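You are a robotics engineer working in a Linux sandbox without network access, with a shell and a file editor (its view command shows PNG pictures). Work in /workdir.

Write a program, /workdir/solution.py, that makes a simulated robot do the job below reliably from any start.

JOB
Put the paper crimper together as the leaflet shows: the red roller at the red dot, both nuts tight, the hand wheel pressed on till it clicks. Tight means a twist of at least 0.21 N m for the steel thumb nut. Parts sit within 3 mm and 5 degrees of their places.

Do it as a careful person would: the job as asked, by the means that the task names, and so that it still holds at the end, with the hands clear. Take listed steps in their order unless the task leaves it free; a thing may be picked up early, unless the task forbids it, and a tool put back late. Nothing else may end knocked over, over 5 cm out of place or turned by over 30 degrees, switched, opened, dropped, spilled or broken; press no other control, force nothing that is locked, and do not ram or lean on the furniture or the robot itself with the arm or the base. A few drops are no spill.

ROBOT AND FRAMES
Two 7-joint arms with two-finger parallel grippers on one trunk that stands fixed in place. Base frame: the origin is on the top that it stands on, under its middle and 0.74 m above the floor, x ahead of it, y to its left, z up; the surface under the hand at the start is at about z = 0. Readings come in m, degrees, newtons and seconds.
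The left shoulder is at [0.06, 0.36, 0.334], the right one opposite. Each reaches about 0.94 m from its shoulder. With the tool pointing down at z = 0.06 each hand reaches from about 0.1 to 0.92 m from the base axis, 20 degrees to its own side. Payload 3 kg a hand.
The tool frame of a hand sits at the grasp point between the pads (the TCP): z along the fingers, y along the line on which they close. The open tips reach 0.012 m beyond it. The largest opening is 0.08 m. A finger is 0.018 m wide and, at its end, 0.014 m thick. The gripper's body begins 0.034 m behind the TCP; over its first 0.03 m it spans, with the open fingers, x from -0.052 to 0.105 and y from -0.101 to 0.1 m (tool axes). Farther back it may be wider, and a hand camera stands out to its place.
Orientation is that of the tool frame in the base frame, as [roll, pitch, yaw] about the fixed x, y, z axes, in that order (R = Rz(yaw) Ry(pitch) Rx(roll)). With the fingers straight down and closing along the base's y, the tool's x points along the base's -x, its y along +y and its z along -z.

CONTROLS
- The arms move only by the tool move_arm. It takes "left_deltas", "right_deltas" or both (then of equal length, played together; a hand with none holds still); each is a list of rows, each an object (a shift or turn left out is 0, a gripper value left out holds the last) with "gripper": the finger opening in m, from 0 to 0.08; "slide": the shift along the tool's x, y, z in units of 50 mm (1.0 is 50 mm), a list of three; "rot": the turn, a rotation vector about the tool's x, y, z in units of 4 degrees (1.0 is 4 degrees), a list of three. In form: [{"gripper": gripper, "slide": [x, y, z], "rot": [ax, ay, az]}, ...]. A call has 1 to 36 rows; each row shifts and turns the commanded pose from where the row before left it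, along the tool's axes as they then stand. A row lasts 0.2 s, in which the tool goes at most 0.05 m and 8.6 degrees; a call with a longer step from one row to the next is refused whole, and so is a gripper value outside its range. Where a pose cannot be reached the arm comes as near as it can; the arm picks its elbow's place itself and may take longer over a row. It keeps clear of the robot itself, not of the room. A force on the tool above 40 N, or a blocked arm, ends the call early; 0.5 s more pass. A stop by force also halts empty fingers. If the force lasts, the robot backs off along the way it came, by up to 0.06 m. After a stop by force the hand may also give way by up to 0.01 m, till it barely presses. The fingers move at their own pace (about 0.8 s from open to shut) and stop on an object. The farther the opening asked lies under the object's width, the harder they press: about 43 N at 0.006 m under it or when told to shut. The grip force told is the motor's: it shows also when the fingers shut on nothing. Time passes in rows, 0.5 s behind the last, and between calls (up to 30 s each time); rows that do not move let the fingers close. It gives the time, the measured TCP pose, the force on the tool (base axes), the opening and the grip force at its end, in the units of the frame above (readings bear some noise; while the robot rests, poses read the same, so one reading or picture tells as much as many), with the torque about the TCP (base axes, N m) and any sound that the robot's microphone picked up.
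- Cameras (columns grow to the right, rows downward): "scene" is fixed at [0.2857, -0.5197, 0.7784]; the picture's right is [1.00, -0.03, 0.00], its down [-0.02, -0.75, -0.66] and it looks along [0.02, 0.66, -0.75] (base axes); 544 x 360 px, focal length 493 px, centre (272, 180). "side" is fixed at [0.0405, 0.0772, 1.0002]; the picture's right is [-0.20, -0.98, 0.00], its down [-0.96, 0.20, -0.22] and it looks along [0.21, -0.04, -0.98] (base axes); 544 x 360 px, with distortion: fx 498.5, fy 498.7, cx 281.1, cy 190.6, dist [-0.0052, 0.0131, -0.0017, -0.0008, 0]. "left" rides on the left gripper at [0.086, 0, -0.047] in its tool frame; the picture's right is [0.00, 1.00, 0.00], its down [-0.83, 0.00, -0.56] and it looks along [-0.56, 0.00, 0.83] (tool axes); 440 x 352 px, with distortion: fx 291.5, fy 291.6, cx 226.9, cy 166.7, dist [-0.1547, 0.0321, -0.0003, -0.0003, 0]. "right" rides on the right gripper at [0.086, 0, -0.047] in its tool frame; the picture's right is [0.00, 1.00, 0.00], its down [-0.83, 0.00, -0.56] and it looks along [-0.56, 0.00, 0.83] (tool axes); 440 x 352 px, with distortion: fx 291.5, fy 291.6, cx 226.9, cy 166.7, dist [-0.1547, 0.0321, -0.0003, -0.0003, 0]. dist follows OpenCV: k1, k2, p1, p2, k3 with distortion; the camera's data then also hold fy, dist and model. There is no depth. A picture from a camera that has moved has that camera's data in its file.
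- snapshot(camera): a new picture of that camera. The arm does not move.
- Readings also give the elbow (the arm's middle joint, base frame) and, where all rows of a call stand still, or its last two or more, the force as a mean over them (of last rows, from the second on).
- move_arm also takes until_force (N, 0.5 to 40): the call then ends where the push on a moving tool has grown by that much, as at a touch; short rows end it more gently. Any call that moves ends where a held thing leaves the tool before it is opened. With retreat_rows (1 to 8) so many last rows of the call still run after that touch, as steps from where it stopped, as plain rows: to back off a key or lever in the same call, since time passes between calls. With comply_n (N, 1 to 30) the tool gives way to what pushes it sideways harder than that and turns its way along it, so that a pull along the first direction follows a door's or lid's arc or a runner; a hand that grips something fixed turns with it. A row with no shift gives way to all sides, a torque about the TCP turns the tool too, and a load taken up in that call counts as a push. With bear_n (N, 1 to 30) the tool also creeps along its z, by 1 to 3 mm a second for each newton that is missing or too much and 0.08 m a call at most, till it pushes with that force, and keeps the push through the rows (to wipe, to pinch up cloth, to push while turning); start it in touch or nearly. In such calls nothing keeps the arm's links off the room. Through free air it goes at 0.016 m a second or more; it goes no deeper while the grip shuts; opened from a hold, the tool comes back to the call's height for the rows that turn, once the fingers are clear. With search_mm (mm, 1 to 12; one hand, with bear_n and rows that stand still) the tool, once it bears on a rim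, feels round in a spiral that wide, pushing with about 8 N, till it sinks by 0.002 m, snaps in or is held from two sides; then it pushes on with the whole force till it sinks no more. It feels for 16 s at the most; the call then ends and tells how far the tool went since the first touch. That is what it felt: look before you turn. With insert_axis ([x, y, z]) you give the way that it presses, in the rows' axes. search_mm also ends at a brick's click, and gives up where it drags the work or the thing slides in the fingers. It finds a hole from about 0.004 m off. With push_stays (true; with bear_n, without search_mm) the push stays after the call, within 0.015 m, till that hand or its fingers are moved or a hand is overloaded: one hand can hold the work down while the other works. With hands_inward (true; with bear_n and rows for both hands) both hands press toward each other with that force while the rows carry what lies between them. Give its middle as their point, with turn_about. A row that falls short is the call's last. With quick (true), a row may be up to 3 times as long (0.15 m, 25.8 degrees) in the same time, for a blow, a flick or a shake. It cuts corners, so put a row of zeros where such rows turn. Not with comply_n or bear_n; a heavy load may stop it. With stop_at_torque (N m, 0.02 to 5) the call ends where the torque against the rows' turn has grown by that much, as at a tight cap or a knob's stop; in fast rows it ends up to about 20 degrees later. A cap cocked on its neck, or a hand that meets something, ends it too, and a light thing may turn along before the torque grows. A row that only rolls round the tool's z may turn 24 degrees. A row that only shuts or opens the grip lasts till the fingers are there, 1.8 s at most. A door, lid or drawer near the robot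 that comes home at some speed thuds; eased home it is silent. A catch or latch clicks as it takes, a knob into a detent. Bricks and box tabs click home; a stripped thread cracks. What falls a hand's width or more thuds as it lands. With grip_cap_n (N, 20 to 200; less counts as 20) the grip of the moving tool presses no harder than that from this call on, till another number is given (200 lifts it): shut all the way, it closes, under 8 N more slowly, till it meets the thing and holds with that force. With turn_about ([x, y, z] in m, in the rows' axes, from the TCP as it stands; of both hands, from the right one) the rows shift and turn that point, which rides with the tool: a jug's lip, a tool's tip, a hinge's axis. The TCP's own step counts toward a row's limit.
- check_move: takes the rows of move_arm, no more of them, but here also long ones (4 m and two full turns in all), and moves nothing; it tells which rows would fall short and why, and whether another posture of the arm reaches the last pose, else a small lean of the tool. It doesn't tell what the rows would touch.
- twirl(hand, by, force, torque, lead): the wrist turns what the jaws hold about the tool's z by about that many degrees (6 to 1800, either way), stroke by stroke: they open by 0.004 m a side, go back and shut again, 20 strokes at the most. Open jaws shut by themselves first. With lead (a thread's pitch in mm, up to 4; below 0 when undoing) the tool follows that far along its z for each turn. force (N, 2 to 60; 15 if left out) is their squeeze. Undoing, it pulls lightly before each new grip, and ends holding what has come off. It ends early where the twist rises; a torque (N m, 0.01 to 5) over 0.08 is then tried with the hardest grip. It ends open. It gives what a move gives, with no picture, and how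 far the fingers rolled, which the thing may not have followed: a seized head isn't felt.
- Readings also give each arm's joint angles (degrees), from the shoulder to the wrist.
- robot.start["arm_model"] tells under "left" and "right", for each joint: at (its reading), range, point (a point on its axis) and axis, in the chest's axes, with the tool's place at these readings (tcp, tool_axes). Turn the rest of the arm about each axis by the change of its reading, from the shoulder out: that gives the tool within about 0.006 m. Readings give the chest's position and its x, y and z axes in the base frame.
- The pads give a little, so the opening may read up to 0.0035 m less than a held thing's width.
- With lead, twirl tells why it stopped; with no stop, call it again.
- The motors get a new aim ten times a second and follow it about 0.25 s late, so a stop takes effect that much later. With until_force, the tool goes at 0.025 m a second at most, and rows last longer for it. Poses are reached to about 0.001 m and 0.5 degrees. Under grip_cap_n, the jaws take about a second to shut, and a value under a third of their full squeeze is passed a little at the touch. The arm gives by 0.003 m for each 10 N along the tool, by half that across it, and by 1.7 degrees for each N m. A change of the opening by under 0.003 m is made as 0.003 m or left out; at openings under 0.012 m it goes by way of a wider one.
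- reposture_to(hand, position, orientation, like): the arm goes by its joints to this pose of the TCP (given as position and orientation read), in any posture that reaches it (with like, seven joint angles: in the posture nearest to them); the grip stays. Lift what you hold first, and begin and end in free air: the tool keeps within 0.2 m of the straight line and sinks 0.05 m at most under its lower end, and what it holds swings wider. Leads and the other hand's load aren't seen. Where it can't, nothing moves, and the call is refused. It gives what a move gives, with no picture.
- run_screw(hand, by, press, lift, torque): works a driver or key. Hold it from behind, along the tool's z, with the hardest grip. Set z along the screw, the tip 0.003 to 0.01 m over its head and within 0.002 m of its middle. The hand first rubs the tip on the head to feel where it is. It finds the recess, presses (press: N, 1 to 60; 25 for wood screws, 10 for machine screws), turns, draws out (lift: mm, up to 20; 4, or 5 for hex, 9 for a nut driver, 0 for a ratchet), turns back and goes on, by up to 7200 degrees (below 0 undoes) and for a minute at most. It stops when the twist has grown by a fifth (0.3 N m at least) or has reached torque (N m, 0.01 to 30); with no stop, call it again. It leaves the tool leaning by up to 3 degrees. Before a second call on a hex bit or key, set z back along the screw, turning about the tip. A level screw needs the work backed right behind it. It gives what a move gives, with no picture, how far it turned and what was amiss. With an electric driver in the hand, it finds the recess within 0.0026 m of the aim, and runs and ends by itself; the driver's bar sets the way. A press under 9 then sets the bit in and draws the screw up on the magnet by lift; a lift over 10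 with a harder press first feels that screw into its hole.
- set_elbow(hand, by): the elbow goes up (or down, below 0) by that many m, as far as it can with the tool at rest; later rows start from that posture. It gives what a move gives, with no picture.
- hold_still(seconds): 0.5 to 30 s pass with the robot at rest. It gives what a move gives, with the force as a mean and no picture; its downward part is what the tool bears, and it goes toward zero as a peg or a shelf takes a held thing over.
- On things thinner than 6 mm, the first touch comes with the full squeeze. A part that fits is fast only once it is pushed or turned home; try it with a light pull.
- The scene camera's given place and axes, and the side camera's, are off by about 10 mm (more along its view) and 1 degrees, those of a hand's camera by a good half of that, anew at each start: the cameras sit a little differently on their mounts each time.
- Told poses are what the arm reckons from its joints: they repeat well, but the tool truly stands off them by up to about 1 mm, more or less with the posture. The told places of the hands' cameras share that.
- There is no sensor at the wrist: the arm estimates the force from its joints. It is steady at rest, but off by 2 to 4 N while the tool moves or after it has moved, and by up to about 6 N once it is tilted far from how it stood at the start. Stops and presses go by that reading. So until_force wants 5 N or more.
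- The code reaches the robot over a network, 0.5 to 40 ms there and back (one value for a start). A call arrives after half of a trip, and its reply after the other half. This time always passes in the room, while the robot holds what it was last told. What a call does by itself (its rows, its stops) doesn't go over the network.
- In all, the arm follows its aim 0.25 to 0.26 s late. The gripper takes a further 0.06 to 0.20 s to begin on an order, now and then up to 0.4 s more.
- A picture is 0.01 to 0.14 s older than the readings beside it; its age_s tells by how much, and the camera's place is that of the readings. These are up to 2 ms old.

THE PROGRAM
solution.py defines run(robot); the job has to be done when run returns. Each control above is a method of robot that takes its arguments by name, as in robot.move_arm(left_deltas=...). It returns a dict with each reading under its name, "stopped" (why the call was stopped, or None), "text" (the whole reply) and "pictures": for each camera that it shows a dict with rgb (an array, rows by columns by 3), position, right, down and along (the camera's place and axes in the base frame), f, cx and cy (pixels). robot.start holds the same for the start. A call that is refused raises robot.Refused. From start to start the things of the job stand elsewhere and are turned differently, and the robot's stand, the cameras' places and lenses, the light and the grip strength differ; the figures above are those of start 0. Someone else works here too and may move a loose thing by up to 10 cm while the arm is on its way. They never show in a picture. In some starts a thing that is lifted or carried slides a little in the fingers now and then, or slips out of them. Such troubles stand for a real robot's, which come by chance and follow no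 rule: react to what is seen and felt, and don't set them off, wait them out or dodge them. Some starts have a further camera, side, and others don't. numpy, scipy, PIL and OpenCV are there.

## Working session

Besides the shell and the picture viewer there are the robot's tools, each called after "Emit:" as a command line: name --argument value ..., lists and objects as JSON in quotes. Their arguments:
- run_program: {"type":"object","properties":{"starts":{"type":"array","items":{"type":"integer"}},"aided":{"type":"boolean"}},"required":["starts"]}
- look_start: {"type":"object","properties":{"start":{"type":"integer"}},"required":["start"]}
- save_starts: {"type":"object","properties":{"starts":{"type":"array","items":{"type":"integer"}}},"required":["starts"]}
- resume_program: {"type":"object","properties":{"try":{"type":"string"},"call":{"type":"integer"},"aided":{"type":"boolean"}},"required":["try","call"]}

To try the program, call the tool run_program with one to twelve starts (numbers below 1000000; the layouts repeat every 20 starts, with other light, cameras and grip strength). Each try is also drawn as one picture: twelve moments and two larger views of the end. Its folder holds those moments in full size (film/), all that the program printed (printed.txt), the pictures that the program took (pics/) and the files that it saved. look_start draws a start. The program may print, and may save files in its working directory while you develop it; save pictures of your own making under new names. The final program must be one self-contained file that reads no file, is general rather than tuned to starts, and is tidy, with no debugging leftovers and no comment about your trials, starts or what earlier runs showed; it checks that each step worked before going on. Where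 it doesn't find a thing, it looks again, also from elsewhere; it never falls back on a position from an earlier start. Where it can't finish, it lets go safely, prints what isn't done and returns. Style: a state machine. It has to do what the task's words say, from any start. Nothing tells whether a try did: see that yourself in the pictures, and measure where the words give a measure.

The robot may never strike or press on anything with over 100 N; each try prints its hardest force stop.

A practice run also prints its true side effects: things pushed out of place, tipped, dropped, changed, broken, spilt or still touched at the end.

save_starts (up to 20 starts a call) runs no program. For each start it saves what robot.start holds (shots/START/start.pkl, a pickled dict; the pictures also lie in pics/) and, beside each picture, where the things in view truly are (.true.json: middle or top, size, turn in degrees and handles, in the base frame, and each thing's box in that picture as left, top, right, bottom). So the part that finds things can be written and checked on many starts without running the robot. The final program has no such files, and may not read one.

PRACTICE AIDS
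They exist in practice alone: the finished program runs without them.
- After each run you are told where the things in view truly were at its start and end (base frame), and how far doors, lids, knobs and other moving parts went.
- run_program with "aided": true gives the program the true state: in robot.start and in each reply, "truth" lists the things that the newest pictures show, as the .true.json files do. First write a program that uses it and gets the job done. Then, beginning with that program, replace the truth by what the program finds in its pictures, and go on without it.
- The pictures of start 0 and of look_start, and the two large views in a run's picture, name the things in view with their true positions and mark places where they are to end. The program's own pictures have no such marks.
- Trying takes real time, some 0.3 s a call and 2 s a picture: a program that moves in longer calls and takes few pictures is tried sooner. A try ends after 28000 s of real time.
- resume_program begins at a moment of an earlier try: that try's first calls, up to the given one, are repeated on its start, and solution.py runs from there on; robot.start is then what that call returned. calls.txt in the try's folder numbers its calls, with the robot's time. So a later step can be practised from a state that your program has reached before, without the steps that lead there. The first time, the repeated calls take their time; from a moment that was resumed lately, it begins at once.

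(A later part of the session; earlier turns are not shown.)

```bash
cd /workdir; cat src/80_job.py
```

```text
# ---------------------------------------------------------------- the job

PATIENCE = 8            # setbacks or detours in a row after which the job is given up
SEATED = 2 * MM         # how far over its seat a part may rest
TOUCH = 7               # N
TIGHT = 0.21            # N m
THREAD = 1.25 * MM      # the pitch of the studs


class Job:
    """A state machine: each state is a method that does one thing and gives the next state."""

    def __init__(self, robot):
        self.robot = robot
        self.left, self.right = Arm(robot, "left"), Arm(robot, "right")
        self.left.twin, self.right.twin = self.right, self.left
        self.arm = self.right
        self.bench = Bench()
        self.errand = None
        self.suspect = None
        self.held = None
        self.hold = None
        self.setbacks = 0
        self.detours = 0
        self.searches = 0
        self.pulls = 0
        self.firm = 0
        self.doubts = {}

    def run(self):
        state = self.begin
        while state:
            try:
                state = state()
            except (Setback, ValueError, self.robot.Refused) as trouble:
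                print(f"{state.__name__}: {trouble}")
                self.setbacks += 1
                state = self.recover if self.setbacks <= PATIENCE else self.give_up

    # -- helpers

    @property
    def plan(self):
        return self.errand.plan

    def arms(self):
        """What it costs to use each arm."""
        return {self.arm: 0.0, self.arm.twin: 1.5}

    def park(self, arm):
        if np.abs(arm.q - arm.parked).max() > 3:
            travel(arm, arm.chain.forward(arm.parked)[0], arm.parked, self.bench.around())

    def use(self, arm):
        self.park(arm.twin)
        self.arm = arm

    def make_round(self, arm):
        """Pictures of the whole bench."""
        self.use(arm)
        swivel, stops = ROUNDS[arm.name]
        poses = [Pose(np.array([x, y, 0.3 + 0.015 * (self.searches % 3)]), tool_axes(yaw, -10 - 6 * (self.searches % 3)))
                 for x, y, yaw in stops]
        travel(arm, poses[0], arm.chain.posture(poses[0], swivel), self.bench.around())
        arm.grip(0.08)
        views = []
        for pose in poses:
            arm.feel(pose, 0.045)
            views.append(arm.look())
        return views

    def look_closely(self, thing):
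        """Pictures of a thing from several sides."""
        stops = viewpoints(self.bench, thing, self.arm)
        if len(stops) < 2 and len(other := viewpoints(self.bench, thing, self.arm.twin)) > len(stops):
            self.use(self.arm.twin)
            stops = other
        views = []
        for stance in stops:
            travel(self.arm, stance.tool, stance.q, self.bench.around())
            descend(self.arm, stance, 0.0)
            views.append(self.arm.look())
        return views

    def still_holding(self):
        return abs(self.arm.opening - self.hold.width) < self.hold.play

    def held_now(self):
        """The held part where it is now."""
        if not self.still_holding():
            raise Setback(f"the {self.held.shape.name} is not in the hand")
        self.held.pose = self.arm.tool @ self.hold.pose
        return self.held

    def tool_for(self, pose):
        """The hand's pose that has the held part at this pose, its foot exactly so even if the hand leans."""
        tool = pose @ self.hold.pose.inverse()
        foot = self.hold.pose.place(-self.held.shape.half * Z)
        return tool.shifted((self.arm.aim.R - self.arm.tool.R) @ foot)

    def let_go(self):
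        """Opens the fingers and rises off the part, which is a thing on the bench again."""
        thing, self.held = self.held_now(), None
        self.bench.things.append(thing)
        self.arm.grip(self.plan.put.opening)
        return thing

    def is_down(self):
        """Whether the held part is as low as its seat lets it go, allowing for a slide in the fingers."""
        thing = self.held_now()
        over = thing.pose.p[2] - self.plan.put.thing.p[2] - (SEATED if thing.shape.half < 0.03 else 4 * SEATED)
        if 0 < over < 0.012:
            drop = sag(thing, self.arm.look())
            if drop > 1.5 * MM:
                self.hold.pose = self.hold.pose.shifted(-drop * self.arm.tool.R[2])
                over -= drop
        return over < 0

    def twists(self, middle):
        """Turns the nut on in small steps with the hardest grip, and gives the twist after each as felt in letting go.

        The pads carry most on the nut's flats, so the steps sweep over some of these.
        """
        arm = self.arm
        arm.move(Pose(middle.p, middle.R @ about(Z, -35)))
        for angle in range(-28, 36, 7):
            arm.grip(0.0)
            arm.feel(Pose(middle.p, middle.R @ about(Z, angle)), 2 * MM, sweep=3.6)
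            strained = arm.moment
            arm.grip(self.plan.put.opening)
            yield (strained - arm.moment)[2]

    def clicked(self):
        return any(word in self.arm.heard for word in ("snap", "click"))

    def back_off(self, thing):
        self.arm.move(self.arm.aim.shifted(max(0.045, thing.top + 0.03 - self.arm.tool.p[2]) * Z), 0.012)

    # -- finding out

    def begin(self):
        """Gets to know the bench and the cameras."""
        views = self.make_round(self.left) + self.make_round(self.right)
        if not self.bench.learn(views):
            self.searches += 1
            raise Setback("the crimper's base is not found")
        self.bench.complete(views)
        self.bench.clutter = find_clutter(views, self.bench.things)
        return self.choose

    def survey(self):
        """Looks over the bench again: first with the arm at work, and with the other if a part is still missing."""
        self.searches += 1
        bench, views = self.bench, []
        for arm in (self.arm, self.arm.twin):
            views += self.make_round(arm)
            bench.check(views)
            bench.check_crimper(views)
            bench.complete(views)
            if not any(map(bench.missing, KIT)):
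                break
        return self.choose

    def inspect(self):
        """Finds out from near how a doubtful part lies, and whether it is one at all."""
        thing, bench = self.suspect, self.bench
        views = self.look_closely(thing)
        found = find_parts(views, thing.shape, bench.others(thing), 1, [thing]) if views else [thing]
        if not found or views and found[0].score < (SUSPECTED + BELIEVED) / 2:
            bench.refute([thing])
            raise Setback(f"no {thing.shape.name} shows where one was expected")
        bench.things = [*bench.others(thing), replace(found[0], inspected=True)]
        return self.choose

    def choose(self):
        """Decides which part goes where next."""
        seats = self.bench.open_seats()
        if not seats:
            return self.finish
        if seats[0].shape is DRIVE and not self.bench.dot_seen:
            raise Setback("the red dot is not found")
        if not self.bench.loose(seats[0].shape):
            self.bench.refuted.clear()
            raise Setback(f"no {seats[0].shape.name} is found")
        self.errand = next_errand(self.bench, seats, self.arms())
        if self.errand is None:
            self.bench.refute([part for part in self.bench.loose(seats[0].shape) if not part.inspected])
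            self.left.failed, self.right.failed = [], []
            raise Setback(f"there is no way to bring the {seats[0].label} to its place")
        thing = self.plan.thing
        doubtful = thing.score < (SURE if thing.shape.is_small else BELIEVED + 0.04) or not upright(thing)
        if thing.shape.is_round and doubtful and not thing.inspected:
            self.suspect = thing
            return self.inspect
        self.detours += self.errand.seat is None
        return self.approach if self.detours <= 2 * PATIENCE else self.give_up

    # -- fetching a part

    def approach(self):
        """Brings the open hand over the part, and makes sure that all still lies as it did."""
        arm, thing, pick, bench = self.plan.arm, self.plan.thing, self.plan.pick, self.bench
        self.use(arm)
        travel(arm, pick.tool, pick.q, bench.around())
        arm.grip(pick.opening)
        if gone := bench.check([arm.look()]):
            raise Setback(f"the {gone[0].shape.name} is no longer where it was")
        descend(arm, pick, max(0.045, thing.top + 0.03 - pick.tool.p[2]))
        view, before = arm.look(), thing.pose
        if gone := bench.check([view]):
            raise Setback(f"the {gone[0].shape.name} is no longer where it was")
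        fit([thing], [on_floor(thing, 2 * MM)], [view], bench.things)
        distance, angle = before.apart(thing.pose)
        if distance > 3 * MM or angle > 8:
            self.detours += 1
            return self.choose
        change = thing.pose @ before.inverse()
        pick.tool, pick.thing = change @ pick.tool, change @ pick.thing
        return self.grasp

    def grasp(self):
        """Shuts the fingers on the part and lifts it."""
        arm, thing, pick, hold = self.arm, self.plan.thing, self.plan.pick, self.plan.hold
        arm.move(pick.tool.shifted(max(8 * MM, thing.top + 0.015 - pick.tool.p[2]) * Z), 0.015)
        if arm.feel(pick.tool, 3 * MM, until_force=10) and arm.tool.apart(pick.tool)[0] > 2.5 * MM:
            arm.failed.append(pick.tool)
            raise Setback(f"the fingers met something beside the {thing.shape.name}")
        measured = arm.tool.inverse() @ pick.thing
        arm.grip(0.0)
        if abs(arm.opening - hold.width) > hold.play:
            thing.inspected, thing.score = False, 0.0
            raise Setback(f"the fingers did not get the {thing.shape.name}")
        # The pads centre the part and square it to themselves; in their plane it stays as it was.
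        lean = rotvec_of(measured.R @ hold.pose.R.T)[1]
        place = np.array([measured.p[0], hold.pose.p[1], measured.p[2]])
        self.hold = replace(hold, pose=Pose(place, turn(lean * Y) @ hold.pose.R), width=arm.opening)
        self.held, arm.heard = thing, ""
        self.bench.things.remove(thing)
        arm.move(arm.aim.shifted(0.024 * Z), 4 * MM)
        return self.carry

    def carry(self):
        """Takes the part to above where it is to go."""
        put = self.plan.put
        travel(self.arm, put.tool, put.q, self.bench.around(), self.hold.pose.place(self.held_now().shape.skin))
        self.held_now()
        return self.insert if self.errand.seat else self.lay

    def lay(self):
        """Sets the part down on the table, or in a hole of a parts block."""
        arm, put = self.arm, self.plan.put
        descend(arm, put, 0.015 if self.held.shape.is_small else 0.01 + SHAFT)
        arm.feel(self.tool_for(put.thing).shifted(-3 * MM * Z), 2 * MM, until_force=TOUCH - 1)
        thing = self.let_go()
        self.back_off(thing)
        thing.inspected, thing.score = False, 0.0
        if thing.foot < 5 * MM:
            thing.pose = settled(thing.shape, thing.pose).pose
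        self.suspect = thing
        return self.inspect

    # -- putting it in its place

    def insert(self):
        """Lowers the part into its seat, and feels round for it where it rests too high."""
        arm, put, seat = self.arm, self.plan.put, self.errand.seat
        part = self.bench.seated(seat)
        self.doubts.pop(seat, None)
        standing = np.vstack([thing.skin for thing in self.bench.things if thing.fixed and thing.shape is not LEAFLET])
        entry = standing[level_gaps(standing, part.skin) < 3 * MM, 2].max() - part.foot - seat.slack * MM
        descend(arm, put, entry + 0.025)
        arm.move(self.tool_for(put.thing).shifted((entry + 0.012) * Z), 0.008)
        goal = self.tool_for(put.thing)
        for reach in (0, 4, 7, 11):
            if reach:
                arm.play([{}, {}], bear_n=10, search_mm=reach, insert_axis=(-arm.tool.R[2]).tolist())
                goal = arm.aim.shifted((put.thing.p - self.held_now().pose.p) * Z)
            if not reach or not self.is_down():
                arm.feel(goal.shifted(-6 * MM * Z), (2 if entry < 0.04 else 4) * MM, until_force=TOUCH)
            if self.is_down():
                return {NUT: self.screw, WHEEL: self.press}.get(seat.shape, self.release)
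        raise Setback(f"the {seat.label} does not go in")

    def screw(self):
        """Runs the nut down its stud till it resists or must be down."""
        arm, nut = self.arm, self.plan.thing
        if self.held:
            self.let_go()
            self.firm = self.pulls = 0
        start, way = arm.aim, (nut.pose.p - self.bench.seated(self.errand.seat).pose.p)[2]
        turns, stopped = arm.twirl(2.0 if way > THREAD else 1.0, THREAD, 1.4 * TIGHT, self.plan.put.opening)
        nut.pose = nut.pose.shifted(-np.clip(way, 0.0, turns * THREAD) * Z)
        arm.move(Pose(nut.pose.p - start.R @ self.hold.pose.p, start.R))
        return self.tighten if stopped or way < THREAD else self.screw

    def tighten(self):
        """Pulls at the nut till it has twice stood more than the twist that counts as tight."""
        twists = []
        for twist in self.twists(self.arm.aim):
            twists.append(twist)
            self.firm += twist > 1.2 * TIGHT
            if self.firm == 2:
                break
        self.pulls += 1
        if self.firm < 2 and self.pulls < PATIENCE:
            return self.screw if np.mean(twists) < TIGHT / 3 else self.tighten
        if self.firm < 2:
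            self.doubts[self.errand.seat] = "a thumb nut slipped in the fingers before it stood the twist asked for"
        self.back_off(self.plan.thing)
        return self.verify

    def press(self):
        """Presses the hand wheel on till it clicks, if need be with the fingertips."""
        arm = self.arm
        for force in (20, 28):
            if not self.clicked():
                arm.feel(arm.aim.shifted(-0.016 * Z), 1.5 * MM, until_force=force)
        thing = self.let_go()
        self.back_off(thing)
        if not self.clicked():
            arm.grip(0.0)
            top = Pose(thing.pose.p + (thing.shape.half + 0.012) * Z, swing(arm.aim.axis, -Z) @ arm.aim.R)
            arm.move(top.shifted(0.01 * Z))
            arm.feel(top.shifted(-0.016 * Z), 1.5 * MM, until_force=33)
            self.back_off(thing)
        if not self.clicked():
            self.doubts[self.errand.seat] = "the hand wheel was pressed hard, but no click was heard"
        return self.verify

    def release(self):
        self.back_off(self.let_go())
        return self.verify

    def verify(self):
        """Looks whether the part sits in its place."""
        thing, seat, bench = self.plan.thing, self.errand.seat, self.bench
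        part, views = bench.seated(seat), [self.arm.look()]
        thing.pose = part.pose
        if seating(thing, views, bench.things) < SUSPECTED:
            views += self.look_closely(thing)
        bench.things.remove(thing)
        if seating(part, views, bench.things) < SUSPECTED:
            raise Setback(f"the {seat.label} is not in its place")
        bench.things.append(part)
        bench.look_for_dot(views)
        print(f"{seat.label}: in place")
        self.setbacks = self.detours = 0
        return self.choose

    # -- when something goes wrong, and at the end

    def recover(self):
        """Frees the hand, laying aside what it holds, and has the bench looked at again."""
        arm, bench = self.arm, self.bench
        if self.held and self.still_holding():
            thing, pick = self.held_now(), self.plan.pick
            if flat(arm.tool.p - pick.tool.p) < 0.01 and arm.tool.apart(pick.tool)[1] < 3 and not arm.shuns(pick.tool):
                arm.failed.append(pick.tool)
                self.errand = Errand(replace(self.plan, put=pick))
                return self.lay
            tilt = angle_between(pick.thing.axis, Z) if thing.shape.is_round else 0.0
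            put = first(best_stance(arm, Goals(goals).candidates(self.hold, bench.around()))
                        for goals in (table_goals(bench, thing, [(tilt, 0.0)]), [(pick.thing, 0.0)]))
            if put is None:
                return self.give_up
            self.errand = Errand(replace(self.plan, put=put))
            return self.carry
        self.held = None
        if arm.tool.p[2] < TRAVEL_LEVEL:
            arm.grip(max(arm.opening, self.plan.pick.opening if self.errand else 0.0))
            arm.feel(arm.aim.shifted(0.04 * Z), 0.01)
        return self.survey if bench.base else self.begin

    def give_up(self):
        """Sets down what is in the hand, as softly as can be."""
        arm = self.arm
        try:
            if self.held and self.still_holding():
                arm.feel(arm.aim.shifted(-self.held_now().foot * Z), 4 * MM, until_force=TOUCH)
                self.back_off(self.let_go())
        except (Setback, self.robot.Refused) as trouble:
            print(f"give_up: {trouble}")
        return self.finish

    def finish(self):
        """Takes the hands away and tells how the job stands."""
        for arm in (self.arm, self.arm.twin):
            try:
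                self.park(arm)
            except (Setback, self.robot.Refused) as trouble:
                print(f"finish: {trouble}")
        missing = [seat.label for seat in SEATS if not (self.bench.base and self.bench.occupant(seat))]
        print(f"Not done: {', '.join(missing)}." if missing else "The crimper is put together.")
        for doubt in self.doubts.values():
            print(f"Not confirmed: {doubt}.")
        return None


def run(robot):
    Job(robot).run()
```

```bash
cd /workdir; ls runs/042*; cat /tmp/exp.py; cat runs/042*/printed.txt | cut -c1-420 | head -80
```

```text
calls.txt
film
film.png
log.txt
printed.txt
solution.py

def run(robot):
    s0=pickle.load(open('/workdir/shots/0/start.pkl','rb')); r0=robot.start; robot.start=dict(s0,**robot.start)
    print(r0['text'][:900])
    j=Job(robot); a=j.right
    class P:
        Refused=robot.Refused
        def __getattr__(s,n):
            def f(**k):
                r=getattr(robot,n)(**k); print(n[:5],np.array(r['right_position'])*1e3,np.array(r['right_orientation']),np.array(r['right_joint angles']),r['right_force'],r['right_moment'],'w%.0f'%(r['right_gripper_width']*1e3),[q for q in r if q not in s0 and q not in('truth',)],r['stopped'] or ''); return r
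            return f
    a.robot=P()
    class E_: pass
    j.errand=E_(); j.errand.plan=E_(); j.errand.plan.put=E_(); j.errand.plan.put.opening=.0414
    for t in j.twists(a.aim): print('   twist %.2f'%t)
    try: a.move(a.aim.shifted(.045*Z),.012)
    except Setback as e: print(e)
t: 1221.5
left_position: [0.3598, 0.3299, 0.6199]
left_orientation: [-179.9, -0.1, 90.2]
left_force: [-0.8, -2.2, 3.6]
left_moment: [0.15, -0.52, 0.16]
left_gripper_width: 0.08
left_finger_force: 0.0
left_joint angles: [-22.3, -40.0, 14.7, 110.2, 9.8, 108.8, -97.5]
left_elbow: [-0.0641, 0.2871, 0.627]
right_position: [0.4081, 0.1401, 0.1225]
right_orientation: [-179.5, -0.3, -136.4]
right_force: [-1.0, 1.5, 0.1]
right_moment: [-0.14, -0.19, 0.07]
right_gripper_width: 0.042
right_finger_force: 0.1
right_joint angles: [42.7, 27.9, 12.9, 113.8, -10.1, 39.7, 18.4]
right_elbow: [0.2078, -0.198, 0.576]
right joints allow a turn about the tool's z of: [140.0, -250.0]
chest position: [-0.0001, 0.0001, 0.3339]
chest axes: [[1.0, 0.0, 0.0], [0.0, 1.0, 0.0], [0.0, 0.0, 1.0]]
move_ [407.8 139.8 122.3] [-179.4   -0.4 -101.4] [ 36.8  28.6  19.  113.9 -15.3  39.9 -13.1] [-0.9, 0.5, 0.7] [-0.15, -0.22, 0.03] w42 ["right joints allow a turn about the tool's z of"] 
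move_ [407.6 139.9 122.2] [-179.4   -0.4 -101.4] [ 36.8  28.6  19.1 113.9 -15.3  39.9 -13.1] [-1.2, 1.2, 0.9] [-0.1, -0.15, -0.02] w27 ['left_mean force', 'right_mean force', "right joints allow a turn about the tool's z of"] 
move_ [407.5 139.9 122.2] [-179.7   -0.7 -108.2] [ 37.8  28.6  18.  113.7 -14.   40.3  -7.2] [-3.8, -1.4, 0.8] [-0.05, -0.22, 0.28] w28 ["right joints allow a turn about the tool's z of"] 
move_ [408.8 140.2 123. ] [-179.6   -0.2 -108.3] [ 37.7  28.4  18.  113.9 -14.   39.8  -7.2] [-1.1, -0.4, 0.1] [-0.05, -0.17, 0.06] w42 ['left_mean force', 'right_mean force', "right joints allow a turn about the tool's z of"] 
   twist 0.22
move_ [407.9 140.6 123. ] [-179.7   -0.2 -108.2] [ 37.7  28.4  18.1 113.9 -13.9  39.8  -7.3] [-3.1, -0.4, 0.9] [-0.04, -0.01, 0.11] w28 ['left_mean force', 'right_mean force', "right joints allow a turn about the tool's z of"] 
move_ [407.8 140.4 122.7] [-179.7   -0.1 -115.2] [ 38.8  28.2  16.9 114.  -12.9  39.6  -1. ] [-3.0, 2.9, 1.0] [0.01, -0.07, 0.13] w27 ["right joints allow a turn about the tool's z of"] 
move_ [407.9 140.4 122.7] [-179.7   -0.2 -115.3] [ 38.8  28.3  16.9 114.  -12.9  39.7  -0.9] [-0.2, -0.6, -0.2] [-0.02, -0.08, 0.05] w41 ['left_mean force', 'right_mean force', "right joints allow a turn about the tool's z of"] 
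   twist 0.08
move_ [407.8 140.4 122.7] [-179.7   -0.2 -115.3] [ 38.8  28.3  16.9 114.  -12.9  39.7  -0.9] [-0.6, -0.4, -0.3] [0.04, -0.01, 0.02] w27 ['left_mean force', 'right_mean force', "right joints allow a turn about the tool's z of"] 
move_ [407.3 140.2 122.3] [-179.8   -0.2 -122.4] [ 40.   28.1  15.7 114.  -11.9  39.5   5.5] [-2.7, 1.9, 2.0] [-0.09, -0.14, 0.12] w27 ["right joints allow a turn about the tool's z of"] 
move_ [407.3 140.3 122.3] [-179.8   -0.2 -122.5] [ 40.   28.1  15.7 114.  -11.8  39.6   5.6] [0.1, -0.7, 0.6] [-0.02, -0.09, 0.07] w42 ['left_mean force', 'right_mean force', "right joints allow a turn about the tool's z of"] 
   twist 0.05
move_ [407.3 140.3 122.3] [-179.9   -0.2 -122.5] [ 39.9  28.1  15.8 114.  -11.8  39.6   5.6] [0.2, -1.2, 1.2] [0.04, 0.03, 0.1] w27 ['left_mean force', 'right_mean force', "right joints allow a turn about the tool's z of"] 
move_ [407.2 140.2 122.3] [-179.5   -0.2 -128.7] [ 41.3  28.   14.4 114.  -11.4  39.6  11.6] [-6.5, 1.1, 0.5] [0.22, -0.01, 0.34] w27 ["right joints allow a turn about the tool's z of"] 
move_ [407.2 140.2 122.2] [-179.5   -0.2 -128.7] [ 41.2  28.   14.5 114.  -11.3  39.5  11.5] [-1.0, -0.9, 0.3] [0.02, -0.19, 0.05] w42 ['left_mean force', 'right_mean force', "right joints allow a turn about the tool's z of"] 
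   twist 0.29
move_ [407.2 140.2 122.2] [-179.5   -0.2 -128.5] [ 41.2  28.   14.5 114.  -11.3  39.6  11.4] [-1.3, -0.9, 0.4] [-0.11, -0.26, 0.17] w27 ['left_mean force', 'right_mean force', "right joints allow a turn about the tool's z of"] 
move_ [407.6 140.8 122.3] [-179.5   -0.2 -135.7] [ 42.4  27.9  13.3 113.8 -10.4  39.6  18. ] [-8.9, 3.5, -1.7] [0.04, -0.13, 0.3] w27 ["right joints allow a turn about the tool's z of"] 
move_ [407.7 140.8 122.2] [-179.6   -0.2 -135.7] [ 42.4  27.9  13.3 113.8 -10.3  39.6  17.9] [-2.0, -0.1, -2.0] [-0.06, -0.28, 0.11] w41 ['left_mean force', 'right_mean force', "right joints allow a turn about the tool's z of"] 
   twist 0.19
move_ [407.7 140.8 122.2] [-179.6   -0.2 -135.7] [ 42.4  28.   13.3 113.8 -10.3  39.6  17.9] [-2.0, 0.0, -1.7] [0.0, -0.15, 0.13] w27 ['left_mean force', 'right_mean force', "right joints allow a turn about the tool's z of"] 
move_ [407.5 140.7 122.2] [-179.7   -0.2 -142.9] [ 43.5  27.8  12.1 113.9  -9.2  39.4  24.3] [-7.2, 3.1, -0.1] [0.03, -0.17, 0.28] w28 ["right joints allow a turn about the tool's z of"] 
move_ [407.4 140.8 122.2] [-179.7   -0.2 -142.9] [ 43.5  27.8  12.1 113.9  -9.2  39.4  24.3] [-1.7, -1.3, -0.1] [0.02, -0.2, 0.1] w42 ['left_mean force', 'right_mean force', "right joints allow a turn about the tool's z of"] 
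   twist 0.18
move_ [407.5 140.7 122.2] [-179.7   -0.2 -142.9] [ 43.5  27.8  12.1 113.9  -9.2  39.4  24.3] [-1.0, -0.5, -0.1] [0.02, -0.14, 0.15] w28 ['left_mean force', 'right_mean force', "right joints allow a turn about the tool's z of"] 
move_ [407.7 140.9 122.3] [-179.6    0.1 -150.1] [ 44.8  27.6  10.8 114.   -8.5  39.1  31.1] [-9.2, 5.5, -0.6] [0.05, -0.23, 0.1] w27 ["right joints allow a turn about the tool's z of"] 
move_ [407.7 141.  122.2] [-179.6    0.1 -150.1] [ 44.8  27.7  10.8 114.   -8.5  39.1  31.1] [-2.0, -1.1, -0.6] [0.07, -0.25, 0.03] w41 ['left_mean force', 'right_mean force', "right joints allow a turn about the tool's z of"] 
   twist 0.07
move_ [407.7 140.9 122.2] [-179.7    0.1 -150.2] [ 44.8  27.6  10.8 114.   -8.5  39.1  31.1] [-1.2, -1.2, -0.9] [0.17, -0.14, -0.08] w27 ['left_mean force', 'right_mean force', "right joints allow a turn about the tool's z of"] 
move_ [407.1 140.7 122.3] [-179.6   -0.1 -156.6] [ 45.9  27.6   9.7 113.9  -7.5  39.4  36.9] [-11.2, 7.3, 0.3] [0.11, -0.21, 0.31] w27 ["right joints allow a turn about the tool's z of"] 
move_ [407.2 140.7 122.2] [-179.6   -0.1 -156.6] [ 45.9  27.5   9.7 114.   -7.6  39.3  36.9] [-2.1, 0.0, 0.1] [-0.1, -0.31, 0.08] w42 ['left_mean force', 'right_mean force', "right joints allow a turn about the tool's z of"] 
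   twist 0.23
move_ [407.1 140.7 122.2] [-179.7   -0.1 -156.5] [ 45.8  27.5   9.7 114.   -7.5  39.3  36.9] [-2.7, -0.9, 1.3] [-0.28, -0.33, 0.14] w27 ['left_mean force', 'right_mean force', "right joints allow a turn about the tool's z of"] 
move_ [407.9 140.9 122.4] [-179.9    0.  -163.6] [ 46.8  27.4   8.6 114.1  -6.4  38.9  43.1] [-7.3, 10.8, 0.1] [0.06, -0.21, 0.25] w27 ["right joints allow a turn about the tool's z of"] 
move_ [407.8 141.  122.3] [ 180.     0.  -163.5] [ 46.8  27.4   8.7 114.1  -6.4  38.8  43. ] [-1.4, -1.4, -0.1] [0.06, -0.24, -0.08] w41 ['left_mean force', 'right_mean force', "right joints allow a turn about the tool's z of"] 
   twist 0.33
move_ [407.8 140.9 122.3] [ 180.     0.  -163.5] [ 46.8  27.4   8.7 114.1  -6.4  38.8  43. ] [-0.9, -1.0, -0.3] [-0.18, -0.27, -0.03] w27 ['left_mean force', 'right_mean force', "right joints allow a turn about the tool's z of"] 
move_ [408.5 141.2 122.7] [-179.3    0.1 -171.4] [ 48.5  27.5   7.  113.6  -5.9  39.6  50.7] [-8.8, 15.2, -0.5] [-0.01, -0.25, 0.23] w28 ["right joints allow a turn about the tool's z of"] 
move_ [408.5 141.3 122.7] [-179.4    0.1 -171.5] [ 48.4  27.5   7.  113.7  -5.8  39.5  50.7] [-2.8, 0.1, 0.9] [-0.12, -0.29, 0.04] w42 ['left_mean force', 'right_mean force', "right joints allow a turn about the tool's z of"] 
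   twist 0.19
move_ [413.4 136.  168.2] [-178.9    0.2 -172.4] [ 47.9  22.6   7.2 113.4  -5.2  44.9  50.6] [-0.8, -0.5, 0.1] [-0.04, -0.17, 0.08] w42 ["right joints allow a turn about the tool's z of"] 
the right hand did not arrive (it fell short)
```

```bash
cd /workdir; cat dev.py; cat lg.sh
```

```text
# ================================================================ development hooks
import pickle, time, os, traceback
np.set_printoptions(precision=1, suppress=True, linewidth=200)
LOG=open('log.txt','w'); T0=time.time(); VIEWS=[]; CUR={'state':'','truth':None,'n':0}
def log(*a): print(f'[{time.time()-T0:.0f}s c{CUR["n"]}]',*a,file=LOG,flush=True)
TN={BUSH:'brass bush',NUT:'steel thumb nut',WHEEL:'hand wheel',SLEEVE:'spacer sleeve',DRIVE:'drive roller',IDLER:'idle roller',PLATE:'bearing plate',BLOCK:'parts block'}
def desc(t): return f"{t.shape.name}{t.pose.p*1e3} t{t.tilt:.0f} s{t.score:.2f}"
def true_of(t):
    c=[x for x in (CUR['truth'] or []) if x['name']==TN.get(t.shape)]
    return min(c,key=lambda x:np.linalg.norm(x['centre']-t.pose.p)) if c else None
LIMIT=1200; P0=time.process_time()
def watch():
    if time.process_time()-P0>LIMIT: log('WATCHDOG'); raise RuntimeError('watchdog')
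_plan_move=plan_move
def plan_move(*a,**k):
    watch(); return _plan_move(*a,**k)
class Spy:
    def __init__(s,r): s.r=r; s.start=r.start; s.Refused=r.Refused
    def __getattr__(s,n):
        def f(**k):
            CUR['n']+=1; watch()
            try: r=getattr(s.r,n)(**k)
            except s.r.Refused as e: log('   REFUSED',n,e); raise
            if n=='snapshot': CUR['truth']=r.get('truth'); CUR['pic']=r['pictures'][k['camera']]
            elif n=='check_move':
                if any('fall short' in q for q in r): log('   check',r['text'][:200])
            else:
                h=k.get('hand') or ('left' if 'left_deltas' in k else 'right')
                o={a:b for a,b in k.items() if a in('until_force','search_mm','stop_at_torque','torque')}
                log('    ',n[:5],h[0],np.array(r[h+'_position'])*1e3,'w%.1f'%(r[h+'_gripper_width']*1e3),'F',r[h+'_force'],o or '',(r.get('stopped') or '')[:110].replace('stopped in ',''),r.get('heard') or '',r.get('fingers rolled') or '')
            return r
        return f
_look=Arm.look
def look(self):
    v=_look(self); j=CUR['job']
    VIEWS.append(dict(tag=CUR['state'],truth=CUR['truth'],hand=self.name,pic=dict(CUR['pic'],rgb=np.asarray(CUR['pic']['rgb'],np.uint8)),p=self.tool.p,R=self.tool.R,w=self.opening,q=self.q,n=CUR['n'],
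        err=self.mount.error,grey=self.mount.grey,things=[(t.shape.name,t.pose.p,t.pose.R,t.fixed) for t in j.bench.things],
        held=j.held and (j.held.shape.name,j.hold.pose.p,j.hold.pose.R)))
    return v
Arm.look=look
_check=Bench.check
def check(self,views):
    before={t:t.pose for t in self.things}; g=_check(self,views)
    for t in g:
        x=true_of(t); log('  GONE',desc(t),x and (x['centre'],x['tilt']))
    return g
Bench.check=check
def snap_state(j):
    b=j.bench
    return dict(things=[(t.shape.name,t.pose.p,t.pose.R,t.fixed,t.score,t.inspected) for t in b.things],clutter=b.clutter,walls=b.walls,dot=b.dot_seen,arm=j.arm.name,n=CUR['n'],
      mounts={a.name:(a.mount.error,a.mount.grey) for a in (j.left,j.right)},failed={a.name:[(p.p,p.R) for p in a.failed] for a in (j.left,j.right)})
STATES=[]
def wrap_state(name):
    f=getattr(Job,name)
    def g(self):
        CUR['state']=name; CUR['job']=self; log(name); t=time.time()
        if name=='choose': STATES.append(snap_state(self))
        if name==globals().get('STOP_AT'): return None
        try: r=f(self)
        except Setback as e: log('  SETBACK',e); raise
        if name in('begin','survey','inspect'):
            log('  walls',self.bench.walls*1e3,'dot',self.bench.dot_seen,'base',self.bench.base.pose.p*1e3,'%.1f'%bearing(self.bench.base.pose.R[:,0]),'; '.join(desc(t) for t in self.bench.loose()))
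        if name=='choose' and r!=self.finish:
            p=self.plan; yp=lambda s:f"yaw{bearing(np.cross(Z,s.tool.R[:,1])*-1):.0f} pit{math.degrees(math.asin(np.clip(-s.tool.R[2,0],-1,1))):.0f} o{s.opening*1e3:.0f} c{s.cost:.1f}"
            log(f"  PLAN {time.time()-t:.0f}s",p.arm.name,desc(p.thing),'->',self.errand.seat and (self.errand.seat.label,self.errand.seat.x) or f"table{p.put.thing.p*1e3} t{angle_between(p.put.thing.axis,Z):.0f}",f"cost {p.cost:.1f} hold",p.hold.pose.p*1e3,'|',yp(p.pick),'|',yp(p.put))
        if name=='approach' and (x:=true_of(self.plan.thing)): log('  err',(self.plan.thing.pose.p-x['centre'])*1e3)
        if name=='carry' and globals().get('SLID'):
            v=self.arm.look(); x=true_of(self.held)
            if x: log('  slid',(x['centre']-self.held.pose.p)@self.arm.tool.R*1e3,'tilt',x['tilt'],'%.1f'%self.held.tilt)
        if name=='insert' and self.held: log('  over seat',(self.held.pose.p-self.plan.put.thing.p)*1e3)
        if name=='verify' and (x:=true_of(self.plan.thing)): log('  true seat',(x['centre']-self.plan.thing.pose.p)*1e3,x['tilt'])
        return r
    g.__name__=name; setattr(Job,name,g)
for n in 'begin survey inspect choose approach grasp carry lay insert screw tighten press release verify recover give_up finish'.split(): wrap_state(n)
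_seating=seating
def seating(thing,views,others):
    r=_seating(thing,views,others)
    if CUR['state']!='survey' or (r<.3)==(thing in others): log('  seating %.2f'%r,desc(thing),len(views))
    return r
_tw=Job.twists
def twists(self,m):
    for r in _tw(self,m): log('  twist %.2f'%r); yield r
Job.twists=twists
_sag=sag
def sag(t,v):
    r=_sag(t,v); x=true_of(t); log('  sag %.1f'%(r*1e3),x and (x['centre']-t.pose.p)*1e3); return r
SHAPES={s.name:s for s in (BASE,PLATE,BLOCK,LEAFLET,BUSH,NUT,WHEEL,SLEEVE,DRIVE,IDLER,PEG)}
def restore(j,st):
    b=j.bench; b.things=[Thing(SHAPES[n],Pose(p,R),f,s,i) for n,p,R,f,s,i in st['things']]; b.base=b.things[0]
    b.clutter,b.walls,b.dot_seen=st['clutter'],st['walls'],st['dot']; j.arm=getattr(j,st['arm'])
    b.backdrop=Surroundings([t for t in b.things if t.shape is LEAFLET][0].skin,b.walls)
    for a in (j.left,j.right):
        a.mount.correct(st['mounts'][a.name][0]); a.mount.grey=st['mounts'][a.name][1]; a.failed=[Pose(*x) for x in st['failed'][a.name]]
def run(robot):
    import builtins; out=[]
    global print
    try:
        if globals().get('RESUME'):
            st=[s for s in pickle.load(open(f'/workdir/runs/{RESUME[0]}/states.pkl','rb')) if s['n']==RESUME[1]][0]
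            s0=pickle.load(open('/workdir/shots/0/start.pkl','rb')); robot.start=dict(s0,**robot.hold_still(seconds=0.5)); CUR['n']=RESUME[1]+1
            j=Job(Spy(robot)); restore(j,st); j.begin=j.choose
        else: j=Job(Spy(robot))
        j.run()
    finally:
        pickle.dump(VIEWS,open('views.pkl','wb')); pickle.dump(STATES,open('states.pkl','wb')); log('END cpu %.0f'%(time.process_time()-P0))
#!/bin/sh
# short log of a run
grep -v "^\[[0-9]*s c[0-9]*\]      " runs/$1/log.txt | grep -v "\] \(choose\|approach\|grasp\|carry\|insert\|release\|verify\|recover\|lay\)$" | sed 's/  */ /g; s/\[ /[/g; s/ t0 / /g; s/\([0-9]\)\. /\1 /g; s/\.\]/]/g' | cut -c1-${2:-170}
```

```bash
cd /workdir; cat src/70_bench.py; cat src/60_travel.py
```

```text
# ---------------------------------------------------------------- what is known of the bench

@dataclass(frozen=True)
class Seat:
    """The place of a part in the crimper: x along the base and the height of its middle, in mm.

    A part that has to be fastened first comes to rest higher by slack.
    """

    label: str
    shape: Shape
    x: float
    height: float
    slack: float = 0.0


# The leaflet's steps in their order; within a step the order is free.
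STEPS = [[Seat("lower bush", BUSH, x, 19) for x in (-15.5, 15.5)],
         [Seat("red roller", DRIVE, -15.5, 69)],
         [Seat("idle roller", IDLER, 15.5, 62)],
         [Seat("sleeve", SLEEVE, x, 58) for x in (-66, 66)],
         [Seat("plate", PLATE, 0, 103)],
         [Seat("upper bush", BUSH, x, 109) for x in (-15.5, 15.5)],
         [Seat("thumb nut", NUT, x, 117, 7.3) for x in (-66, 66)],
         [Seat("hand wheel", WHEEL, -15.5, 132.9, 1.2)]]
SEATS = [seat for step in STEPS for seat in step]


def level_gaps(points, others):
    """For each point the distance to the nearest of the others, seen from above."""
    return cKDTree(others[:, :2]).query(points[:, :2])[0]


class Bench:
    """The things on the bench, as far as the pictures have shown them."""

    def __init__(self):
        self.things = []
        self.base = None
        self.dot_seen = False
        self.clutter = NO_POINTS
        self.walls = np.array(NEAREST_WALLS)
        self.backdrop = None
        self.refuted = []

    def others(self, *left_out):
        return [thing for thing in self.things if thing not in left_out]

    def loose(self, shape=None):
        return [thing for thing in self.things if thing.shape in KIT and not thing.fixed and shape in (None, thing.shape)]

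    def around(self, things=None):
        skins = [thing.skin for thing in (self.things if things is None else things)]
        return Surroundings(np.vstack([self.clutter, *skins]), self.walls, self.backdrop)

    def seated(self, seat):
        """The part as it is to sit in the crimper."""
        place = self.base.pose.place(seat.x * MM * X) * (1, 1, 0) + seat.height * MM * Z
        return Thing(seat.shape, Pose(place, self.base.pose.R), fixed=True, score=1.0)

    def occupant(self, seat):
        place = self.seated(seat).pose.p
        return next((thing for thing in self.things if thing.fixed and thing.shape is seat.shape
                     and np.linalg.norm(thing.pose.p - place) < 0.01), None)

    def open_seats(self):
        """The seats that are still empty in the first step that has any."""
        return next(filter(None, ([seat for seat in step if not self.occupant(seat)] for step in STEPS)), [])

    def learn(self, views):
        """Finds what stands fast, and from that how the cameras sit. Tells whether the base was found."""
        mounts = list(dict.fromkeys(view.mount for view in views))
        for mount in mounts:
            mount.grey = np.median([view.table_colour() for view in views if view.mount is mount], axis=0)
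        bases = guess_slabs(views, BASE)
        slabs = bases + guess_slabs(views, PLATE, bases) + guess_slabs(views, BLOCK, (), 2)
        for mount in mounts:
            trial = [replace(slab) for slab in slabs]
            fit(trial, [on_floor(slab) for slab in trial], [view for view in views if view.mount is mount], trial,
                (12, 8, 5, 3, 2, 1.5, 1, 1), mount)
        fit(trial, [on_floor(slab) for slab in trial], views, trial)
        for slab in trial:
            slab.score = agreement(slab, views, trial)
        if not bases or trial[0].score < BELIEVED:
            return False
        self.base = replace(trial[0], fixed=True)
        self.things = [self.base] + [slab for slab in trial[1:] if slab.score > BELIEVED]
        leaflet = find_leaflet(views, self.base, self.things)
        self.things.append(leaflet)
        self.walls = np.array([leaflet.skin[:, 0].max() + 5 * MM, find_wall(views, self.things)])
        self.backdrop = Surroundings(leaflet.skin, self.walls)
        return True

    def check(self, views):
        """Fits the loose things that the pictures show, and forgets those that are gone. Gives these."""
        gone = []
        for thing in [thing for thing in self.things if not thing.fixed]:
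            others = self.others(thing)
            clear = [view for view in views if shown(thing, view, others)]
            if not clear:
                continue
            trial, clear = replace(thing), best_views(thing, clear, others, 5)
            fit([trial], [on_floor(trial)], clear, others)
            score = likeness(trial, clear, others)
            if score < SUSPECTED / 2 or max(score, agreement(trial, clear, others)) < 0.9 * SUSPECTED:
                gone.append(thing)
            elif len(clear) > 2:
                thing.pose = trial.pose
        self.things = self.others(*gone)
        return [thing for thing in gone if thing.believed]

    def check_crimper(self, views):
        """Forgets the seated parts that have left their seats, and takes in those that have fallen into theirs.

        Of these, one that has to be fastened or may sit askew counts as loose.
        """
        for thing in filter(None, map(self.occupant, SEATS)):
            clear = [view for view in views if shown(thing, view, self.things)]
            if len(clear) > 2 and seating(thing, clear, self.things) < SUSPECTED / 2:
                self.things.remove(thing)
        for seat in self.open_seats():
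            part = self.seated(seat)
            part.pose = part.pose.shifted(seat.slack * MM * Z)
            part.score = seating(part, views, self.things)
            part.fixed = not seat.slack and (part.score > SURE or not part.shape.is_small)
            if part.score > BELIEVED and self.missing(part.shape) and not overlaps(part, self.loose()):
                self.things.append(part)

    def missing(self, shape):
        return {BLOCK: 2, **KIT}[shape] - sum(thing.shape is shape and thing.believed for thing in self.things)

    def complete(self, views):
        """Looks for the red dot and for the parts that are not known yet, or only suspected."""
        self.things = [thing for thing in self.things if thing.fixed or thing.believed]
        for shape in filter(self.missing, (BLOCK, *KIT)):
            refuted = [other.pose.p for other in self.refuted if other.shape is shape]
            found = [thing for thing in find_parts(views, shape, self.things, self.missing(shape) + len(refuted))
                     if thing.score > SURE or all(flat(place - thing.pose.p) > 0.012 for place in refuted)]
            self.things += found[:self.missing(shape)]
        for sleeve in self.loose(SLEEVE):
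            peg = replace(resting(PEG, sleeve.pose.p, sleeve.foot), fixed=True)
            if upright(sleeve) and sleeve.foot > 0.02 and not overlaps_peg(peg, self.things):
                self.things.append(peg)
        self.look_for_dot(views)

    def refute(self, things):
        """Forgets some things, and takes nothing at their places for such a part again unless it is sure."""
        self.things = self.others(*things)
        self.refuted += things

    def look_for_dot(self, views):
        side = None if self.dot_seen else find_dot(views, self.base, self.things)
        if side == 1:
            self.base.pose = Pose(self.base.pose.p, self.base.pose.R @ about(Z, 180))
        self.dot_seen = self.dot_seen or side is not None

    def resting_on(self, thing):
        """The loose parts that lie on the thing."""
        return [other for other in self.loose() if other is not thing and other.foot > thing.pose.p[2]
                and level_gaps(other.skin, thing.skin).min() < 3 * MM]

    def blocking(self, seat):
        """The loose parts that are in the way of a seat's part."""
        part = self.seated(seat)
        return [other for other in self.loose()
                if other.top > part.foot and level_gaps(other.skin, part.skin).min() < 2 * MM]

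    def free_places(self, thing, count=8):
        """Some places on the bare table with much room around them, neither at the crimper nor far off."""
        places = GRID[::6, ::6].reshape(-1, 3)
        taken = np.vstack([self.clutter, *[other.skin for other in self.others(thing)]])
        room = np.minimum(level_gaps(places, taken), (self.walls - places[:, :2]).min(1) - 0.1)
        room = np.minimum(room, np.minimum(level_gaps(places, self.base.skin) - 0.04, places[:, 0] - 0.14))
        room[np.linalg.norm(places - self.base.pose.p, axis=1) > 0.33] = 0.0
        worth = np.minimum(room, 0.08) - 0.08 * np.linalg.norm(places - thing.pose.p, axis=1)
        worth[room < np.linalg.norm(thing.shape.skin[:, :2], axis=1).max() + 0.012] = -np.inf
        chosen = []
        while len(chosen) < count and worth.max() > -np.inf:
            chosen.append(places[worth.argmax()])
            worth[np.linalg.norm(places - chosen[-1], axis=1) < 0.08] = -np.inf
        return chosen

    def free_holes(self, roller):
        """The mouths of the parts blocks' empty holes; for a roller that stands, those well away from it."""
        blocks = [thing for thing in self.things if thing.shape is BLOCK]
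        taken = np.vstack([other.skin for other in self.others(roller, *blocks)])
        mouths = (block.pose.place((x, y, BLOCK.half)) for block in blocks for x, y, _ in BLOCK.holes)
        return [mouth for mouth in mouths if level_gaps(mouth[None], taken)[0] > roller.shape.radius + 5 * MM
                and not (upright(roller) and flat(mouth - roller.pose.p) < 0.1)]


def overlaps_peg(peg, things):
    return any(thing.shape is PEG and flat(thing.pose.p - peg.pose.p) < 0.01 for thing in things)


def seating(thing, views, others):
    """From 0 to 1: how well the pictures show the thing at its pose, within what a seat allows."""
    trial, views = replace(thing), best_views(thing, views, others, 5)
    others = [other for other in others if other is not thing]
    fit([trial], [freedom(np.eye(3) * 1.5 * MM, [X, Y])], views, others)
    return likeness(trial, views, others) if trial.pose.apart(thing.pose)[0] < 3 * MM else 0.0


def sag(thing, view):
    """How far a held thing has slid down in the fingers, by the picture of that hand's camera."""
    drops, across = np.arange(-2, 12, 0.5) * MM, view.tool.R[:, 1]
    match = [max(agreement(replace(thing, pose=thing.pose.shifted(aside * MM * across - drop * Z)), [view])
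                 for aside in (-0.5, 0, 0.5)) for drop in drops]
    return drops[np.argmax(match)] if max(match) > np.median(match) + 0.08 else 0.0


# ---------------------------------------------------------------- travelling

def room_at(arm, q, load, around):
    """The least room around the arm, its hand and its load in a posture."""
    tool = arm.chain.forward(q)[0]
    return min(around.hand_gap(tool), around.finger_gap(tool, arm.opening), around.load_gap(tool.place(load)),
               2 * around.arm_gap(arm, q) + 8 * MM)


def way_is_clear(arm, postures, load, around, room):
    """Whether straight joint motions through these postures have that room, or as much as at the two ends."""
    gaps = [room_at(arm, q, load, around) for start, end in itertools.pairwise(postures)
            for q in np.linspace(start, end, 2 + round(np.abs(end - start).max() / 7))]
    return min(gaps) >= min(room, gaps[0] - 2 * MM, gaps[-1] - 2 * MM)


def way_out(tool, load, extra, inward):
    """Three poses: over tool at the travelling level, higher by extra, and then further in toward the open middle."""
    high = raised(tool, load, TRAVEL_LEVEL + extra)
    across = (OPEN_MIDDLE - tool.p) * (1, 1, 0)
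    return [raised(tool, load, TRAVEL_LEVEL), high, high.shifted(min(inward, flat(across)) * unit(across))]


def travel(arm, goal, q, around, load=NO_POINTS):
    """Rises, and swings over the bench to above the goal, whose joint angles are q."""
    for room, homes, (extra, inward) in itertools.product((12 * MM, 5 * MM), ([], [arm.home]), DETOURS):
        out, back = way_out(arm.aim, load, extra, inward), way_out(goal, load, extra, inward)
        leaving, coming = arm.chain.follow(arm.q, out, -20), arm.chain.follow(q, back, 0)
        if not (leaving and coming and way_is_clear(arm, leaving + homes + coming[::-1], load, around, room)):
            continue
        if not (arm.glide(out[1]) and arm.glide(out[2])):
            continue
        if np.abs(arm.q - leaving[-1]).max() > 8 and not way_is_clear(arm, [arm.q, *homes, coming[-1]], load, around, room):
            continue
        if all(map(arm.swing_to, homes)) and arm.swing_to(coming[-1], back[2]) and arm.glide(back[1]):
            return
    arm.failed.append(goal)
    raise Setback(f"the {arm.name} arm finds no clear way")


def descend(arm, stance, height):
    """Comes straight down to that height over a stance, if the controller can follow and nothing is in the way."""
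    goal = stance.tool.shifted(height * Z)
    if not arm.can_reach(stance.tool) or arm.tool.p[2] > goal.p[2] and arm.feel(goal, 0.03, until_force=BUMP):
        arm.failed.append(stance.tool)
        raise Setback(f"the {arm.name} hand does not get down ({arm.stopped or 'it would fall short'})")
```

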